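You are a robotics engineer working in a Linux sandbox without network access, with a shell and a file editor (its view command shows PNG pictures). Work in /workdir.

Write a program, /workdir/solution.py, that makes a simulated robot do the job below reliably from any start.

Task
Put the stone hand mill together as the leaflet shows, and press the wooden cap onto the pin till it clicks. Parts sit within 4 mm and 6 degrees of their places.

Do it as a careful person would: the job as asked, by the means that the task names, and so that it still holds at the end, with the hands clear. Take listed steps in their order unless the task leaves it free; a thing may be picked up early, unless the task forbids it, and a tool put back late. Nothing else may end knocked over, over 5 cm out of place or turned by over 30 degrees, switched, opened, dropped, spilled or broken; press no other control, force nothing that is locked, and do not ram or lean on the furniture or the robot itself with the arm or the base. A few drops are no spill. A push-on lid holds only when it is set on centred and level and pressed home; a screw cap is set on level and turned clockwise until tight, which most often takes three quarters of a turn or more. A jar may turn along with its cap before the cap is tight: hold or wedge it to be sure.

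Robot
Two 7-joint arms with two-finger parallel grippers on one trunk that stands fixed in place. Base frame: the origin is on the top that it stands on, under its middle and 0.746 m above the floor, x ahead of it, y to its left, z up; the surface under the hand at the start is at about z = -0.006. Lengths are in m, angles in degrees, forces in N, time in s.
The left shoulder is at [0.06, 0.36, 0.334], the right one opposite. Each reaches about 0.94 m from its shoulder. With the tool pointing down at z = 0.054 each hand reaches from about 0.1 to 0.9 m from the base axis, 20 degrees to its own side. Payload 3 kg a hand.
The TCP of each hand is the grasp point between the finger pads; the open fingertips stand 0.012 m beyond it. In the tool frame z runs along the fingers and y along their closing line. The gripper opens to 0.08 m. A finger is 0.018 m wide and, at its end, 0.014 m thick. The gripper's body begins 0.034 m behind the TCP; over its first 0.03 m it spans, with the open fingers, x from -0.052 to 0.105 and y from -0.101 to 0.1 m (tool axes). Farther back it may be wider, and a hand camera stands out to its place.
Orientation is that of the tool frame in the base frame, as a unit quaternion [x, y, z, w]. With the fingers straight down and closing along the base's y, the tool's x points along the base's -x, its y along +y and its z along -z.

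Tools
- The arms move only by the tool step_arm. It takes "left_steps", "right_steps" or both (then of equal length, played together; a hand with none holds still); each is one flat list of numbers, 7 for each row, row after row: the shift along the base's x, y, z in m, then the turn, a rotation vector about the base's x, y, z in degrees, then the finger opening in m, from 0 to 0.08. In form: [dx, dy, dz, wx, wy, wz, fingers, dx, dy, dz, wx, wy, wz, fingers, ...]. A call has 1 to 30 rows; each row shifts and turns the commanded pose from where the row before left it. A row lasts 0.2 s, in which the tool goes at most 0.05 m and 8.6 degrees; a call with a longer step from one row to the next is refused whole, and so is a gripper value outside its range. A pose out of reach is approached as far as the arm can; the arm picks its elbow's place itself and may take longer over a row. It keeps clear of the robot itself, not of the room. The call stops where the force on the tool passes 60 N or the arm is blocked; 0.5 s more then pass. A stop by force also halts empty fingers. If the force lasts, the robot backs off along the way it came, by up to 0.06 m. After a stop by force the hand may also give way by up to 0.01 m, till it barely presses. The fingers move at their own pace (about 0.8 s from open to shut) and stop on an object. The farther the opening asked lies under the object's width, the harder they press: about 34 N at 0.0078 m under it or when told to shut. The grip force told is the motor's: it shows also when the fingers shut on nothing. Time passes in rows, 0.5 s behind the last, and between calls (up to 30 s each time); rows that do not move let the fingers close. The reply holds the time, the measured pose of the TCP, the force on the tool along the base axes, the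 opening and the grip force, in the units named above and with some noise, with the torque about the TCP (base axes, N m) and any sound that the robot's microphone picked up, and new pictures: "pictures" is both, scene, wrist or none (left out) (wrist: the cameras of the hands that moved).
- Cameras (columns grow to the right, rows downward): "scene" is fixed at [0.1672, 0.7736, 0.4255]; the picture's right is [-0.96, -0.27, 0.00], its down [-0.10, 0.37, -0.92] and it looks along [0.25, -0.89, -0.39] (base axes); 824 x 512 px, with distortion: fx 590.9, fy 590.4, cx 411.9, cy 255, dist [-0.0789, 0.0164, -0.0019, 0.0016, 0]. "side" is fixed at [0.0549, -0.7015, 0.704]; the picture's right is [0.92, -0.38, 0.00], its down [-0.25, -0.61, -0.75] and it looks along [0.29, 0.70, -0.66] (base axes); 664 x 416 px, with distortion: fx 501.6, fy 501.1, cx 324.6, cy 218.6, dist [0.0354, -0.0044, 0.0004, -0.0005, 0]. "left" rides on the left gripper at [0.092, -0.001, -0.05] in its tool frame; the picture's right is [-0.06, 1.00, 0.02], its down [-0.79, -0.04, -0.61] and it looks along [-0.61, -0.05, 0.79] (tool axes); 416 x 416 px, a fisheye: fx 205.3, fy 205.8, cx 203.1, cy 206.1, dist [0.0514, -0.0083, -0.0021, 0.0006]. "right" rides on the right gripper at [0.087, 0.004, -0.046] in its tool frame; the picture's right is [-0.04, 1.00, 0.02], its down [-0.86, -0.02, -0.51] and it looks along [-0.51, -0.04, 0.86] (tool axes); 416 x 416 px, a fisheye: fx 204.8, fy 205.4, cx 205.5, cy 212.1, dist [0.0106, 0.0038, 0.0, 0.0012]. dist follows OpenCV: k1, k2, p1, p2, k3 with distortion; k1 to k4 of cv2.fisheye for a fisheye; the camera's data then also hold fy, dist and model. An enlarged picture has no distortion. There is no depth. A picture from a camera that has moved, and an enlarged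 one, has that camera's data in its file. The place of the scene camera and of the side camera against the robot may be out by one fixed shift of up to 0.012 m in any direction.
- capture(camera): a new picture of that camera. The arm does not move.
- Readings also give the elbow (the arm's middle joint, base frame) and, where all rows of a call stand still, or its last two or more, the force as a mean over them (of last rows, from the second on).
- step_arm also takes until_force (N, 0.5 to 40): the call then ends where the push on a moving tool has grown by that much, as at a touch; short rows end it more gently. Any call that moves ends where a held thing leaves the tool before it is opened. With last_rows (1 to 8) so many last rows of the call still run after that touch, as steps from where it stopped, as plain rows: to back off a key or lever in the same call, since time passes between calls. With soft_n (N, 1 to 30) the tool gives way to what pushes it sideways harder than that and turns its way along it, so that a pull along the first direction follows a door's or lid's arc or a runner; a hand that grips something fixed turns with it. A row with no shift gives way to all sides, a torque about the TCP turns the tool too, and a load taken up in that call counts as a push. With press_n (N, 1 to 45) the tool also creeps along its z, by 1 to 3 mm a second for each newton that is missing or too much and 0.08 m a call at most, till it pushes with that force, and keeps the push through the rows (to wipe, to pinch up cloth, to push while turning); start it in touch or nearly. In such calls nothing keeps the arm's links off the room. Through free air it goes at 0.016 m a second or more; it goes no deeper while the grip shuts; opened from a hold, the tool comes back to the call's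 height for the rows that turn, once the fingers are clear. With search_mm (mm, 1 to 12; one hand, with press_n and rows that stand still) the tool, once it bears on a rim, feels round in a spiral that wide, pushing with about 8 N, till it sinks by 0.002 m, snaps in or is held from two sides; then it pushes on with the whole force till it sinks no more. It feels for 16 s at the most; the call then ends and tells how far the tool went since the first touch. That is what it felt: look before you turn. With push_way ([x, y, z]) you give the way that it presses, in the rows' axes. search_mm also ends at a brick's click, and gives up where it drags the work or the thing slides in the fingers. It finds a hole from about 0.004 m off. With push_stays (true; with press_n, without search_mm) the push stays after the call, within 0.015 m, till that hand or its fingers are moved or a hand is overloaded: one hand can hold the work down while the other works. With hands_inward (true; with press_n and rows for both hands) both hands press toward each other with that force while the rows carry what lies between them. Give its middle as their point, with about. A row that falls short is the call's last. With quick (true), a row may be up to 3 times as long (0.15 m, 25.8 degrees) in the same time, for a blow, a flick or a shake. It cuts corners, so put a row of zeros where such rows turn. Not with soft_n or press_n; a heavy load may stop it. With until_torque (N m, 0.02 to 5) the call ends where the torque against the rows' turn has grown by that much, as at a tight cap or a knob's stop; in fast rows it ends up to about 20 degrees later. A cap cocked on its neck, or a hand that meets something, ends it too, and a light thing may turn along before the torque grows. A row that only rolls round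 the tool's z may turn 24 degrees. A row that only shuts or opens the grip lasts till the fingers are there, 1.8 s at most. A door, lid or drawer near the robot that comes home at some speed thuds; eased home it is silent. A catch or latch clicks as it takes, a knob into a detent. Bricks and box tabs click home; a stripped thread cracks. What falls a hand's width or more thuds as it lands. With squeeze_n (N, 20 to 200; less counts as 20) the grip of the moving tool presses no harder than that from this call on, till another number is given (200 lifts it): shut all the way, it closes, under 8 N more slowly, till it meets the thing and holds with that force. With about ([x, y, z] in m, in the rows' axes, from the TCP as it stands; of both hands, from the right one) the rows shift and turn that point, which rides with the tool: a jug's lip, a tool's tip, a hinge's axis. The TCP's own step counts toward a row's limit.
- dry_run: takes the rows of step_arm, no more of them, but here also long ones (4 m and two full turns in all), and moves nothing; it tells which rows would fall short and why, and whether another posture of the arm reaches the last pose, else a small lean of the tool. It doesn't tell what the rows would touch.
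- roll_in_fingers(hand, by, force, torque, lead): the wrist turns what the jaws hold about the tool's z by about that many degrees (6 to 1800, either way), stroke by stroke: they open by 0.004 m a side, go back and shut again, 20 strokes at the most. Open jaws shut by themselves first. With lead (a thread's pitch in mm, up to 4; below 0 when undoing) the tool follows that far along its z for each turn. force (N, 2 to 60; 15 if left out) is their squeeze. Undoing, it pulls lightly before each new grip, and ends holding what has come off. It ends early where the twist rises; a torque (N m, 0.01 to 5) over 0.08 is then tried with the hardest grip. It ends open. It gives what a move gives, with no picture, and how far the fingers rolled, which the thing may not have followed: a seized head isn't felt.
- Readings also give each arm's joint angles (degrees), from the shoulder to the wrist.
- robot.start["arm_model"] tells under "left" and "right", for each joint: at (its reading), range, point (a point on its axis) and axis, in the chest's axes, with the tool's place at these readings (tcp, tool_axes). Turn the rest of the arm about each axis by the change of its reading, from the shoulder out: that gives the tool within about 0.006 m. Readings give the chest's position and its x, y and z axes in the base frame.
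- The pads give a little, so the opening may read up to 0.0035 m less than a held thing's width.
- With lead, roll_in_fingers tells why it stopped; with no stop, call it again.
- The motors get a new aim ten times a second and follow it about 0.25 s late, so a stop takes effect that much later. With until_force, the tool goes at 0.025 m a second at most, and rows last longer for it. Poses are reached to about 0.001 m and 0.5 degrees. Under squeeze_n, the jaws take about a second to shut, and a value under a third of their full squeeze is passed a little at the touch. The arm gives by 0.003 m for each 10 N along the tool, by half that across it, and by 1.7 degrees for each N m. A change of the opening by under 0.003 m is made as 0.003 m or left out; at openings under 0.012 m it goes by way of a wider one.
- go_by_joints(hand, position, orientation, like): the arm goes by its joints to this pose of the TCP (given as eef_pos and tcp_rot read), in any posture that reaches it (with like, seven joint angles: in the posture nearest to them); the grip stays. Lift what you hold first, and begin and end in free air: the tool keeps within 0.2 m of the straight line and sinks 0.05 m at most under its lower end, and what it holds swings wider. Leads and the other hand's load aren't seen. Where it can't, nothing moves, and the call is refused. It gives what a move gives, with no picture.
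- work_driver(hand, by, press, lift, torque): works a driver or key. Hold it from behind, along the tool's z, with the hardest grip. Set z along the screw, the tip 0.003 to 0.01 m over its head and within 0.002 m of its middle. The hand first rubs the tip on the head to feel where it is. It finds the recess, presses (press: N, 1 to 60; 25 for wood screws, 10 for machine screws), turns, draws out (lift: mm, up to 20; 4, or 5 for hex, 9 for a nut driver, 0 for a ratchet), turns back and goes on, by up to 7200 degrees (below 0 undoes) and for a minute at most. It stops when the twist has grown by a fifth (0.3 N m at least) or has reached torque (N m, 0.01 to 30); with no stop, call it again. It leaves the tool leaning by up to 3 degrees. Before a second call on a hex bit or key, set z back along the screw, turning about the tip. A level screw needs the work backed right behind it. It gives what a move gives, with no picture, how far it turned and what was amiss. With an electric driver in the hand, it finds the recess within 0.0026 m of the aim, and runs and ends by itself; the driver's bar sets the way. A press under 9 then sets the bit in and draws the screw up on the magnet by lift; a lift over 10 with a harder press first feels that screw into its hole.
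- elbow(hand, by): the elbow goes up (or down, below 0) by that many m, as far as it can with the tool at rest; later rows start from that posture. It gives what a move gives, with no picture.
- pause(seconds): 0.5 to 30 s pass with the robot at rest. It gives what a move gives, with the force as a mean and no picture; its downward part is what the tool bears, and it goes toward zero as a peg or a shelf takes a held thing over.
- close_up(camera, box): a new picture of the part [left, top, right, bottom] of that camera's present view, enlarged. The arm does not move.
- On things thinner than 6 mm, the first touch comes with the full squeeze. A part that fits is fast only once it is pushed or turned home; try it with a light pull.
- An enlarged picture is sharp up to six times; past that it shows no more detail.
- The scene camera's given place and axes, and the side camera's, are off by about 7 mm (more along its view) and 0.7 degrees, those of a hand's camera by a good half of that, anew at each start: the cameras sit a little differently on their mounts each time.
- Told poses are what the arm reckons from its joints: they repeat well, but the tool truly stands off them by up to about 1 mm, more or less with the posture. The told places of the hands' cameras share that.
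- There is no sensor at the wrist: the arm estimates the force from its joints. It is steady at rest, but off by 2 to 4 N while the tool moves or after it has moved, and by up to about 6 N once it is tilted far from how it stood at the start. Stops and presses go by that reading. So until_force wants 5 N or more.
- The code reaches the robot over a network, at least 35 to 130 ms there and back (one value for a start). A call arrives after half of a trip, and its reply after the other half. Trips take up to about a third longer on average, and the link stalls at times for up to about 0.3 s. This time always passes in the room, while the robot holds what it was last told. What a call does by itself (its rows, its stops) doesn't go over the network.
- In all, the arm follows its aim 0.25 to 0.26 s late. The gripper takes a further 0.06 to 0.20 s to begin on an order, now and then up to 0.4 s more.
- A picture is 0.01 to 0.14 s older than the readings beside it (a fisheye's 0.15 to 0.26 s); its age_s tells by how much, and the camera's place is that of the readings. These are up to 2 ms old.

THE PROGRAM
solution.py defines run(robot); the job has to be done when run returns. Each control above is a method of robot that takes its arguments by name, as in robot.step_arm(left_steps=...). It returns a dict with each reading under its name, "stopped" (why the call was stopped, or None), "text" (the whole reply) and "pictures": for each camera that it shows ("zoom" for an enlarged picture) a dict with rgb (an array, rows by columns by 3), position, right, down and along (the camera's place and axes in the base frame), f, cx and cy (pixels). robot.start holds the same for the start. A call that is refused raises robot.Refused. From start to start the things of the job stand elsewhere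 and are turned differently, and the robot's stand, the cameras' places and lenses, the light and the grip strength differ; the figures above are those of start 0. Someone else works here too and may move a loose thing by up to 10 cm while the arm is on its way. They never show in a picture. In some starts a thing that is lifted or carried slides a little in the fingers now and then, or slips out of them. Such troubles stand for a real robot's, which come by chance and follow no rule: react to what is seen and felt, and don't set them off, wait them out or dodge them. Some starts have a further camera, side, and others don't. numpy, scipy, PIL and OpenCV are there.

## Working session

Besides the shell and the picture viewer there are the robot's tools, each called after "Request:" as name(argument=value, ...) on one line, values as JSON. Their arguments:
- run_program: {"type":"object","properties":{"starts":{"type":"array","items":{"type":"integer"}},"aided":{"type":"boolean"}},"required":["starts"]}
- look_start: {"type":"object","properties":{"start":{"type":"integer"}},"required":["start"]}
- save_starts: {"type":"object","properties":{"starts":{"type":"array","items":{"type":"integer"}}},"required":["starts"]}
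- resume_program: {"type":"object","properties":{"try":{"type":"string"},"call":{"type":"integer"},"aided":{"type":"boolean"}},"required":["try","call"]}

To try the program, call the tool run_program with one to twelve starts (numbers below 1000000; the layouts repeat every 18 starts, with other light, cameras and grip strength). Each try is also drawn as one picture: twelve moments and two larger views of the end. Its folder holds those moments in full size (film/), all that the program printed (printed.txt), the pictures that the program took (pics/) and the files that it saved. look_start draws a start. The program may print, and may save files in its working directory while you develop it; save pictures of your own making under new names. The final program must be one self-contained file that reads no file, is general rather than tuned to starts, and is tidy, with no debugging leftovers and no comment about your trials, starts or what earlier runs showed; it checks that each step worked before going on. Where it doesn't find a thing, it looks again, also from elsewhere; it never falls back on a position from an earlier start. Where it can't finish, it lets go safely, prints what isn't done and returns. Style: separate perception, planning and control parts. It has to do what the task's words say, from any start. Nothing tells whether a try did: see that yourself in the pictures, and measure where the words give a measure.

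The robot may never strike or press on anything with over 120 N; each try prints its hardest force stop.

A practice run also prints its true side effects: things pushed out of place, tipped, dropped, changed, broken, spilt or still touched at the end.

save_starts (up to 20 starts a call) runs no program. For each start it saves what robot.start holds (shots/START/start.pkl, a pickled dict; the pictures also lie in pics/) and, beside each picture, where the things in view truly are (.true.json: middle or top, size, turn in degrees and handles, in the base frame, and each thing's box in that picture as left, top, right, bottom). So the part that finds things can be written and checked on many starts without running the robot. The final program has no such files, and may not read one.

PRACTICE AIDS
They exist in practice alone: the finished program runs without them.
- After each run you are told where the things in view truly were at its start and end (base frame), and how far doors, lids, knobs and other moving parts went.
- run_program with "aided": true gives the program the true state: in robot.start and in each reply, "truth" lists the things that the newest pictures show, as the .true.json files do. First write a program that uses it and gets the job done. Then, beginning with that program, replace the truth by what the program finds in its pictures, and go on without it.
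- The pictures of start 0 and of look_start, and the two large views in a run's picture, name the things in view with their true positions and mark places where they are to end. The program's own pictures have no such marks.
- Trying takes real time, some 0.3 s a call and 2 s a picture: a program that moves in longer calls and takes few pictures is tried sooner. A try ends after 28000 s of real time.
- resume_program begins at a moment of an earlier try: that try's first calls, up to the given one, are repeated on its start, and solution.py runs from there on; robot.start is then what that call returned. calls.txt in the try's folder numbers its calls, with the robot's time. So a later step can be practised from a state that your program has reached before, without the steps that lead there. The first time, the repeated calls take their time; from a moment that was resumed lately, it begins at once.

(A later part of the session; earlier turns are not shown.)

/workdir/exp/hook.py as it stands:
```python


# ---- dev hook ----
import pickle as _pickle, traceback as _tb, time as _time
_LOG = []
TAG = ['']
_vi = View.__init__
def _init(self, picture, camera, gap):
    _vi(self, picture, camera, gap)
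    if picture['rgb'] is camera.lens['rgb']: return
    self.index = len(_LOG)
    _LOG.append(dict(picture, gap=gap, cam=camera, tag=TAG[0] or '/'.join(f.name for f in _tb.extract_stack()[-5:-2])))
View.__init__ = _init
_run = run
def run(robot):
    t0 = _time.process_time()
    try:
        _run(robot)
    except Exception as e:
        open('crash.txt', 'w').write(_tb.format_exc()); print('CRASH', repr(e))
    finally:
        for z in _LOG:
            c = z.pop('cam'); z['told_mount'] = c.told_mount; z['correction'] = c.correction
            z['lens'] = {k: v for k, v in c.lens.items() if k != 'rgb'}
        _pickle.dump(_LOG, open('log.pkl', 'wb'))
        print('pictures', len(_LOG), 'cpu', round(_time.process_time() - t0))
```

```bash
cd /workdir && ls && ls runs | tail -30 && wc -l src/*.py && cat build.sh && cat tmp/drops.py exp/dropper.py exp/trace.py
```

```text
build.sh
ed.py
exp
mont.py
pics
runs
shots
solution.py
src
start0
tmp
tools_truth.py
037_start105
037_start106
037_start107
037_start78
037_start81
038_start108
038_start109
038_start110
038_start111
038_start112
038_start113
038_start114
038_start115
038_start116
038_start117
038_start118
038_start119
039_start114
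040_start100
040_start101
040_start102
040_start103
040_start106
040_start107
040_start108
040_start109
040_start110
040_start111
040_start112
040_start115
   431 src/a_geometry.py
   331 src/b_perception.py
   109 src/c_finding.py
   617 src/d_planning.py
   356 src/e_control.py
   279 src/f_task.py
  2123 total
#!/bin/bash
# build.sh            -> final solution.py
# build.sh dev [x.py] -> with logging hook (and an experiment's run())
cd /workdir
python3 - "$@" <<'PY'
import sys,glob
parts=[open(f).read().strip('\n') for f in sorted(glob.glob('src/*.py'))]
s='\n\n\n'.join(parts)+'\n'
if len(sys.argv)>1:
    for f in sys.argv[2:]: s+=open(f).read()
    s+=open('exp/hook.py').read()
open('solution.py','w').write(s)
compile(s,'solution.py','exec')
print(s.count('\n'),'lines')
PY
FROM_PICK = True
DROPS = dict.fromkeys(['pin', 'bridge', 'cap', 'handle'], (0.02, 0.09))


# ---- dev: let parts fall near the mill ----
_go = Fitter.go; _DONE = set()
def _dropgo(self, arm, goal, sink):
    k = arm.load and arm.load.kind
    if k in DROPS and k not in _DONE and any(f.name == 'insert' for f in _tb.extract_stack()):
        _DONE.add(k); rng = np.random.default_rng(int(abs(goal[0, 3]) * 1e7)); goal = arm.pose if FROM_PICK else goal
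        for _ in range(20):
            off = apply(turn(rng.uniform(0, 360) * Z), X) * rng.uniform(*DROPS[k])
            low = apply(goal, arm.carried())[:, 2].min()
            if self.crew.travel(arm, shift(off + (self.scene.free_height + 0.01 - low) * Z) @ turn_about(origin(goal), rng.normal(size=3) * 9) @ goal): break
        _say('DROP', k, off * 1e3); print('DROP', k, round(length(off) * 1e3))
        arm.load = None; arm.set_fingers(0.08); raise Trouble('dropped')
    _go(self, arm, goal, sink)
Fitter.go = _dropgo
_ds = Job.do_step; _LAST = []
def _step(self, kind):
    try: _ds(self, kind)
    except Trouble as t:
        _LAST.append(str(t))
        if len(_LAST) >= 2 and _LAST[-1] == _LAST[-2] and ('no way' in str(t) or 'not to be' in str(t)):
            _pickle.dump(({k: (t.pose, t.scale) for k, t in self.scene.things.items()}, self.scene.table, self.scene.scale, self.scene.midline), open('scene.pkl', 'wb'))
            raise RuntimeError('gave up')
        raise
Job.do_step = _step


# ---- dev trace ----
import re as _re, time as _time
np.set_printoptions(suppress=True, linewidth=200, precision=1)
_T = open('trace.txt', 'w')
_CLK = [0, 0]
def _say(*a): print(f'[{_CLK[0]:.0f}s c{_CLK[1]} p{len(_LOG) - 1}]', *a, file=_T, flush=True)
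def _d(t):
    if isinstance(t, Thing): return f"{t.kind}({t.middle * 1e3} y{heading(t.pose[:3, 0]):.0f} t{t.tilt:.1f} q{t.score:.2f})"
    if isinstance(t, Plan): return f"Plan({t.side} cost {t.cost:.1f} grip {t.grip.cost:.1f} lean {angle_between(axis(t.grip.tool), -Z):.0f}>{angle_between(axis(t.end), -Z):.0f} {'final' if t.final else 'stage'} -> {_d(t.goal)})"
    if isinstance(t, Arm): return t.side
    if isinstance(t, list) and t and isinstance(t[0], Thing): return ' '.join(_d(x) for x in t)
    if isinstance(t, (str, bool, np.bool_, float, type(None))): return str(t)
    return '.'
def _wrap(owner, name, before=False):
    f = owner[name] if isinstance(owner, dict) else getattr(owner, name)
    def g(*a, **k):
        if before: _say('>', name, *[x for x in map(_d, a) if x != '.'])
        t0 = _time.process_time(); r = f(*a, **k)
        if not before and not any(fr.name == 'identify' for fr in _tb.extract_stack()):
            _say(' ', name, _d(r), f'{_time.process_time() - t0:.1f}s')
            for x in a:
                for v in (x if isinstance(x, list) else [x]):
                    if isinstance(v, View) and isinstance(r, Thing): _LOG[v.index].setdefault('fits', []).append((r.kind, r.pose, r.scale, r.score))
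        return r
    if isinstance(owner, dict): owner[name] = g
    else: setattr(owner, name, g)
for _n in ('identify', 'refine', 'candidates', 'measure_base', 'find_board', 'find_held', 'track'):
    if _n in globals(): _wrap(globals(), _n)
for _c in (Scout, Fitter):
    for _n in list(vars(_c)):
        if _n in ('workable', 'choose'): _wrap(_c, _n)
        elif not _n.startswith('_') and _n not in ('aim', 'go', 'way_in', 'close_views', 'confirm', 'check_load', 'inspect'): _wrap(_c, _n, True)
_order = Arm.order
def _p(self, control, goal, **o):
    start = origin(self.command).copy(); t0 = self.reply['clock']
    try: _order(self, control, goal, **o)
    except self.robot.Refused as e: _say('!! refused', e); raise
    finally:
        r = self.reply; _CLK[0] = r['clock']; like = o.get('like')
        o = {k: v for k, v in o.items() if k in ('until_force', 'press_n', 'search_mm')}
        extra = ' '.join(l for l in r['text'].split('\n') if not l.startswith(('left', 'right', 'chest', 'clock', 'truth', 'stops so')))
        asked = (start if goal is None else origin(goal)) - start; err = origin(self.pose) - start - asked
        q = self.posture * self.limb.signs; sw = np.degrees(np.arcsin((turn(q[0] * Z) @ turn(q[1] * Y) @ turn(q[2] * Z))[2, 1]))
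        if like: o = f'J {r["clock"] - t0:.1f}s dq {np.abs(self.posture - like).max():.0f} {np.round(self.posture).astype(int)}'
        _say('   ', self.side[0], o or '', 'ask', asked * 1e3, 'err', err * 1e3, 'z', round(self.pose[2, 3] * 1e3, 1), 'F', np.array(r[self.side + '_wrist_force']), 'gap', round(self.gap * 1e3, 1), f'SWIVEL {sw:.0f}' if abs(sw) > 18 else '', extra.replace('the force on the tool changed by as much as was asked', 'force').split('; the commanded')[0][:230])
Arm.order = _p
_look = Arm.look
def _l(self, *a):
    v = _look(self, *a); _LOG[v.index]['arm_pose'] = self.pose; return v
Arm.look = _l
_ci = Crew.__init__
class _Counting:
    def __init__(s, r): s._r = r; s.q = {}
    def __getattr__(s, n):
        x = getattr(s._r, n)
        if n in ('start', 'Refused'): return x
        def g(**k):
            _CLK[1] += 1; r = x(**k)
            if n == 'dry_run' and 'fall short' in r['text']: _say('    dry:', r['text'][:5], r['text'].split('(', 1)[1][:110].replace('\n', ' '), s.q.get(r['text'].split()[0]))
            for sd in ('left', 'right'):
                if sd + '_joint angles' in r: s.q[sd] = np.round(r[sd + '_joint angles']).astype(int).tolist()
            return r
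        return g
Crew.__init__ = lambda self, robot: _ci(self, _Counting(robot))
Trouble.__init__ = lambda self, m: (_say('!!', m), Exception.__init__(self, m))[1]
_rep = Job.report
def _report(self):
    _pickle.dump(({k: (t.pose, t.scale) for k, t in self.scene.things.items()}, self.scene.table, self.scene.scale, self.scene.midline), open('scene.pkl', 'wb')); _rep(self)
Job.report = _report
```

```bash
cd /workdir && for s in 107 109 111 115; do echo == $s; ls -la runs/040_start$s | head -20; tail -5 runs/040_start$s/printed.txt; tail -3 runs/040_start$s/calls.txt | cut -c1-200; done
```

```text
== 107
total 1800
drwxr-xr-x   4 agent agent    4096 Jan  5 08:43 .
drwxr-xr-x 137 agent agent    4096 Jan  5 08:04 ..
-rw-r--r--   1 agent agent   14103 Jan  1  1970 calls.txt
drwxr-xr-x   2 agent agent    4096 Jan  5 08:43 film
-rw-r--r--   1 agent agent 1622043 Jan  1  1970 film.png
drwxr-xr-x   2 agent agent   12288 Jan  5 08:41 pics
-rw-r--r--   1 agent agent     221 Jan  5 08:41 printed.txt
-rw-r--r--   1 agent agent  107381 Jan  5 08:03 solution.py
-rw-r--r--   1 agent agent   54874 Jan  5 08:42 trace.txt
Trouble: the fingers did not get down beside the pin.
DROP bridge 21
Trouble: dropped.
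Trouble: the bridge is no longer where it was.
Trouble: the fingers did not get down beside the bridge.
667 1185.5 s pause
668 1185.6 s close_up
669 1195.6 s step_arm
== 109
total 1700
drwxr-xr-x   4 agent agent    4096 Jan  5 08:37 .
drwxr-xr-x 137 agent agent    4096 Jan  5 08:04 ..
-rw-r--r--   1 agent agent   11364 Jan  1  1970 calls.txt
drwxr-xr-x   2 agent agent    4096 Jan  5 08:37 film
-rw-r--r--   1 agent agent 1539523 Jan  1  1970 film.png
drwxr-xr-x   2 agent agent   12288 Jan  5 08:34 pics
-rw-r--r--   1 agent agent     160 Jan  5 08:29 printed.txt
-rw-r--r--   1 agent agent  107381 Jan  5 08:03 solution.py
-rw-r--r--   1 agent agent   42155 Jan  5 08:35 trace.txt
DROP pin 22
Trouble: dropped.
Trouble: the stone slipped out of the fingers.
DROP bridge 59
Trouble: dropped.
547 901.7 s pause
548 902.8 s pause
549 902.8 s close_up
== 111
total 1672
drwxr-xr-x   4 agent agent    4096 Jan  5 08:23 .
drwxr-xr-x 137 agent agent    4096 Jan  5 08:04 ..
-rw-r--r--   1 agent agent    5090 Jan  1  1970 calls.txt
drwxr-xr-x   2 agent agent    4096 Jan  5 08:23 film
-rw-r--r--   1 agent agent 1545488 Jan  1  1970 film.png
drwxr-xr-x   2 agent agent    4096 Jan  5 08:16 pics
-rw-r--r--   1 agent agent      30 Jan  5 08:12 printed.txt
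-rw-r--r--   1 agent agent  107381 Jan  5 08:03 solution.py
-rw-r--r--   1 agent agent   17485 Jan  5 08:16 trace.txt
DROP pin 76
Trouble: dropped.
247 408.5 s go_by_joints
248 409.6 s pause
249 409.7 s close_up
== 115
total 1712
drwxr-xr-x   4 agent agent    4096 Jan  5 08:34 .
drwxr-xr-x 137 agent agent    4096 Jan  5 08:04 ..
-rw-r--r--   1 agent agent    9200 Jan  1  1970 calls.txt
drwxr-xr-x   2 agent agent    4096 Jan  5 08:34 film
-rw-r--r--   1 agent agent 1554216 Jan  1  1970 film.png
drwxr-xr-x   2 agent agent   12288 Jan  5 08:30 pics
-rw-r--r--   1 agent agent     131 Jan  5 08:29 printed.txt
-rw-r--r--   1 agent agent  107381 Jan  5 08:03 solution.py
-rw-r--r--   1 agent agent   40190 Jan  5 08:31 trace.txt
DROP pin 76
Trouble: dropped.
Trouble: the fingers did not get down beside the pin.
Trouble: the bridge is no longer where it was.
443 779.4 s go_by_joints
444 780.5 s pause
445 780.6 s close_up
```

```bash
cd /workdir && for s in 107 109 111 115; do echo == $s; tail -12 runs/040_start$s/trace.txt | cut -c1-220; done; free -m; cat exp/hook.py
```

```text
== 107
[1166s c657 p158]   identify bridge([ 304.7 -493.4   14.8] y142 t89.9 q0.78) 5.4s
[1166s c657 p158] > review
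[1174s c658 p158]     r J 7.2s dq 1 [  6 -23  -5 169  -3  42 -73] ask [ 28.2 153.9  24.1] err [-0.3  0.6  0.4] z 168.3 F [ 0.8  0.6 -0.3] gap 80.0  
[1176s c659 p158]     r J 1.7s dq 0 [ 35 -30  -4 170  -3  48 -73] ask [-52.9 140.7  22.6] err [-0.2 -0.2  0.7] z 191.3 F [0.9 0.1 1.1] gap 80.0  
[1181s c663 p159]     r J 2.6s dq 1 [ 30 -22   2 170   0  40  -1] ask [  7.5  -1.1 -31.6] err [-0.   0.6 -0.2] z 159.0 F [0.9 1.4 1.5] gap 80.0  
[1184s c666 p160]     r J 2.7s dq 3 [ 22 -18   8 165   2  49  70] ask [  3.5 -12.7  -0.3] err [-0.3  0.4 -0.5] z 158.3 F [ 0.1 -0.1 -0.2] gap 80.0  
[1184s c668 p161]   refine base([ 280.2 -224.3   23.2] y-1 t0.0 q0.77) 1.7s
[1184s c668 p161]   refine stone([ 280.1 -223.7   62.1] y151 t0.2 q0.72) 2.8s
[1184s c668 p161] > advance bridge
[1184s c668 p161]   choose Plan(right cost 12.1 grip 2.1 lean 44>46 stage -> bridge([240.  -24.4  45.8] y-115 t90.0 q0.78)) 3.9s
[1184s c668 p161] > grasp right bridge([ 304.7 -493.4   14.8] y142 t89.9 q0.78)
[1196s c669 p161]     r  ask [0. 0. 0.] err [-0.1 -0.1  0.9] z 159.6 F [-0.2 -0.1 -1.5] gap 30.1  
== 109
[884s c534 p136]     l  ask [0. 0. 0.] err [0.3 0.1 0.6] z 86.5 F [1.6 2.2 3.4] gap 28.0  
[885s c535 p136]     l  ask [ 0.  0. 12.] err [-0.   0.  -0.9] z 97.2 F [1.4 2.2 2.6] gap 28.0  
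[886s c536 p136]     l  ask [ 0.   0.  21.4] err [-0.6 -0.2 -0.7] z 118.5 F [-0.4  2.5  0.7] gap 28.0  
[886s c536 p136] > locate bridge
[888s c537 p136]     l  ask [0. 0. 0.] err [-0.3 -0.1 -0.6] z 118.4 F [-0.4  2.5  0.7] gap 79.8  
[890s c538 p136]     l  ask [ 0.   0.1 59.4] err [-0.3 -0.3 -0.4] z 177.7 F [-0.1  1.7  0.5] gap 79.8  
[892s c539 p136]     l J 1.8s dq 0 [  -8  -13    2  158    6   65 -123] ask [ 5.8 17.4 -7.5] err [-0.   0.3 -0.1] z 170.4 F [-0.4  1.6  1.1] gap 79.8  
[893s c540 p136]     l J 1.8s dq 0 [  1 -21  -3 165  -3  52 -77] ask [15.2  1.4  2.9] err [-0.2  0.4  0.2] z 173.6 F [-1.3  0.2  2.1] gap 79.8  
[897s c543 p137]     l J 2.7s dq 2 [ -2 -17   5 167   2  46  -1] ask [ -5.9 -26.  -27.9] err [ 0.4 -0.2 -0.3] z 145.2 F [0.9 1.9 1.3] gap 79.8  
[901s c546 p138]     l J 2.7s dq 1 [  7 -20  -1 164   1  52  78] ask [  7.9 -21.7  26.8] err [ 0.2  0.4 -0.2] z 172.1 F [-1.   2.1  0.8] gap 79.8  
[901s c549 p139]   identify bridge([315.  351.1  51.8] y-102 t89.9 q0.92) 6.0s
[901s c549 p139] > advance bridge
== 111
[382s c228 p62]     r  ask [  0.1   0.1 -28. ] err [-0.3 -0.   0.2] z 157.7 F [-0.3  0.1  0. ] gap 80.0  
[382s c230 p65]   identify pin([46.5 31.2 19. ] y-48 t119.5 q0.22) 1.6s
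[387s c231 p65]     r J 4.1s dq 1 [ 49   7   6 140  -1  34 -78] ask [199.7  40.2  -1.2] err [ 0.6 -0.1 -0.4] z 155.9 F [-1.3  0.3 -0.2] gap 80.0  
[392s c235 p66]     r J 2.7s dq 4 [ 52   2   5 146   0  32  -1] ask [-32.2 -16.    0.1] err [-0.2  0.  -0. ] z 156.3 F [-2.5 -0.1  0.6] gap 80.0  
[396s c238 p67]     r J 2.7s dq 1 [ 56   4   5 144  -1  32  78] ask [-23.7  26.7   0. ] err [ 0.  -0.1 -0.6] z 155.7 F [-1.7 -0.8 -1.1] gap 80.0  
[396s c240 p71]   identify pin([311.9  53.2  34.6] y-60 t95.5 q0.21) 3.1s
[396s c240 p71] > review
[401s c241 p71]     r J 4.3s dq 4 [ 57  -4   7 155   1  29  75] ask [-47.  -43.2  -3.4] err [ 0.1 -0.5  0.2] z 152.9 F [-1.1 -1.5  0.1] gap 80.0  
[405s c244 p72]     r J 2.8s dq 5 [ 58  -4   4 154   0  29  -1] ask [14.  -5.  -0.1] err [ 0.5  0.2 -0.5] z 152.2 F [-0.7  0.2  1.5] gap 80.0  
[408s c247 p73]     r J 2.7s dq 1 [ 59  -2   3 152   0  30 -76] ask [ 8.5 12.2  0.2] err [ 0.3 -0.1 -0.2] z 152.5 F [ 0.  -0.7 -0.2] gap 80.0  
[408s c249 p74]   refine base([246.9  13.3  26.1] y-1 t0.0 q0.77) 1.5s
[408s c249 p74] > advance pin
== 115
[746s c426 p103]     l  ask [0. 0. 0.] err [-0.3  0.1 -0.3] z 130.0 F [ 0.7 -0.1 -1.9] gap 79.6  head pan, tilt: [14.5, 67.3]
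[748s c427 p103]     l J 2.1s dq 3 [ 51  16   7 129  -3  35 -72] ask [  1.6 -30.6   8.3] err [ 0.1 -0.  -0.3] z 138.2 F [ 0.5 -0.6  0.5] gap 79.6  head pan, tilt: [14.5, 67.3]
[752s c430 p104]     l J 2.6s dq 1 [ 60  17  -2 128   2  35  -1] ask [ 3.1 -1.9  0.1] err [-0.3 -0.2 -0.3] z 138.2 F [ 0.2 -0.2  0.6] gap 79.6  head pan, tilt: [14.5, 67.3]
[756s c433 p105]     l J 2.8s dq 0 [ 57  17   1 128   0  35  75] ask [2.8 2.6 0.1] err [-0.1  0.1  0.2] z 138.7 F [ 1.5 -1.1 -1. ] gap 79.6  head pan, tilt: [14.5, 67.3]
[756s c435 p109]   identify bridge([ 365.6 -103.     0.8] y26 t90.9 q0.81) 11.7s
[756s c435 p109] > review
[771s c436 p109]     l J 13.6s dq 1 [ 48 -13   5 163   3  30  70] ask [-72.9 170.5  25.5] err [0.4 0.2 0.6] z 164.7 F [ 1.5 -0.1 -1.3] gap 79.6  head pan, tilt: [14.5, 67.3]
[776s c440 p110]     l J 2.6s dq 1 [ 54 -11   2 161   1  30  -1] ask [ -7.8 -19.3  -0.2] err [ 0.3 -0.   0.3] z 164.4 F [ 0.1 -1.1  0. ] gap 79.6  head pan, tilt: [14.5, 67.3]
[779s c443 p111]     l J 2.7s dq 0 [ 57 -13   1 163   1  30 -73] ask [-20.7   2.4  -0.1] err [-0.4 -0.1  0.1] z 164.2 F [ 1.6 -1.3  0. ] gap 79.6  head pan, tilt: [14.5, 67.3]
[779s c445 p112]   refine base([262.7  66.8  19.4] y-5 t0.0 q0.69) 1.5s
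[779s c445 p112]   refine stone([263.1  66.3  57.9] y-140 t0.1 q0.73) 2.5s
[779s c445 p112] > advance bridge
               total        used        free      shared  buff/cache   available
Mem:            3983         367        3538          13         322        3616
Swap:              0           0           0


# ---- dev hook ----
import pickle as _pickle, traceback as _tb, time as _time
_LOG = []
TAG = ['']
_vi = View.__init__
def _init(self, picture, camera, gap):
    _vi(self, picture, camera, gap)
    if picture['rgb'] is camera.lens['rgb']: return
    self.index = len(_LOG)
    _LOG.append(dict(picture, gap=gap, cam=camera, tag=TAG[0] or '/'.join(f.name for f in _tb.extract_stack()[-5:-2])))
View.__init__ = _init
_run = run
def run(robot):
    t0 = _time.process_time()
    try:
        _run(robot)
    except Exception as e:
        open('crash.txt', 'w').write(_tb.format_exc()); print('CRASH', repr(e))
    finally:
        for z in _LOG:
            c = z.pop('cam'); z['told_mount'] = c.told_mount; z['correction'] = c.correction
            z['lens'] = {k: v for k, v in c.lens.items() if k != 'rgb'}
        _pickle.dump(_LOG, open('log.pkl', 'wb'))
        print('pictures', len(_LOG), 'cpu', round(_time.process_time() - t0))
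```

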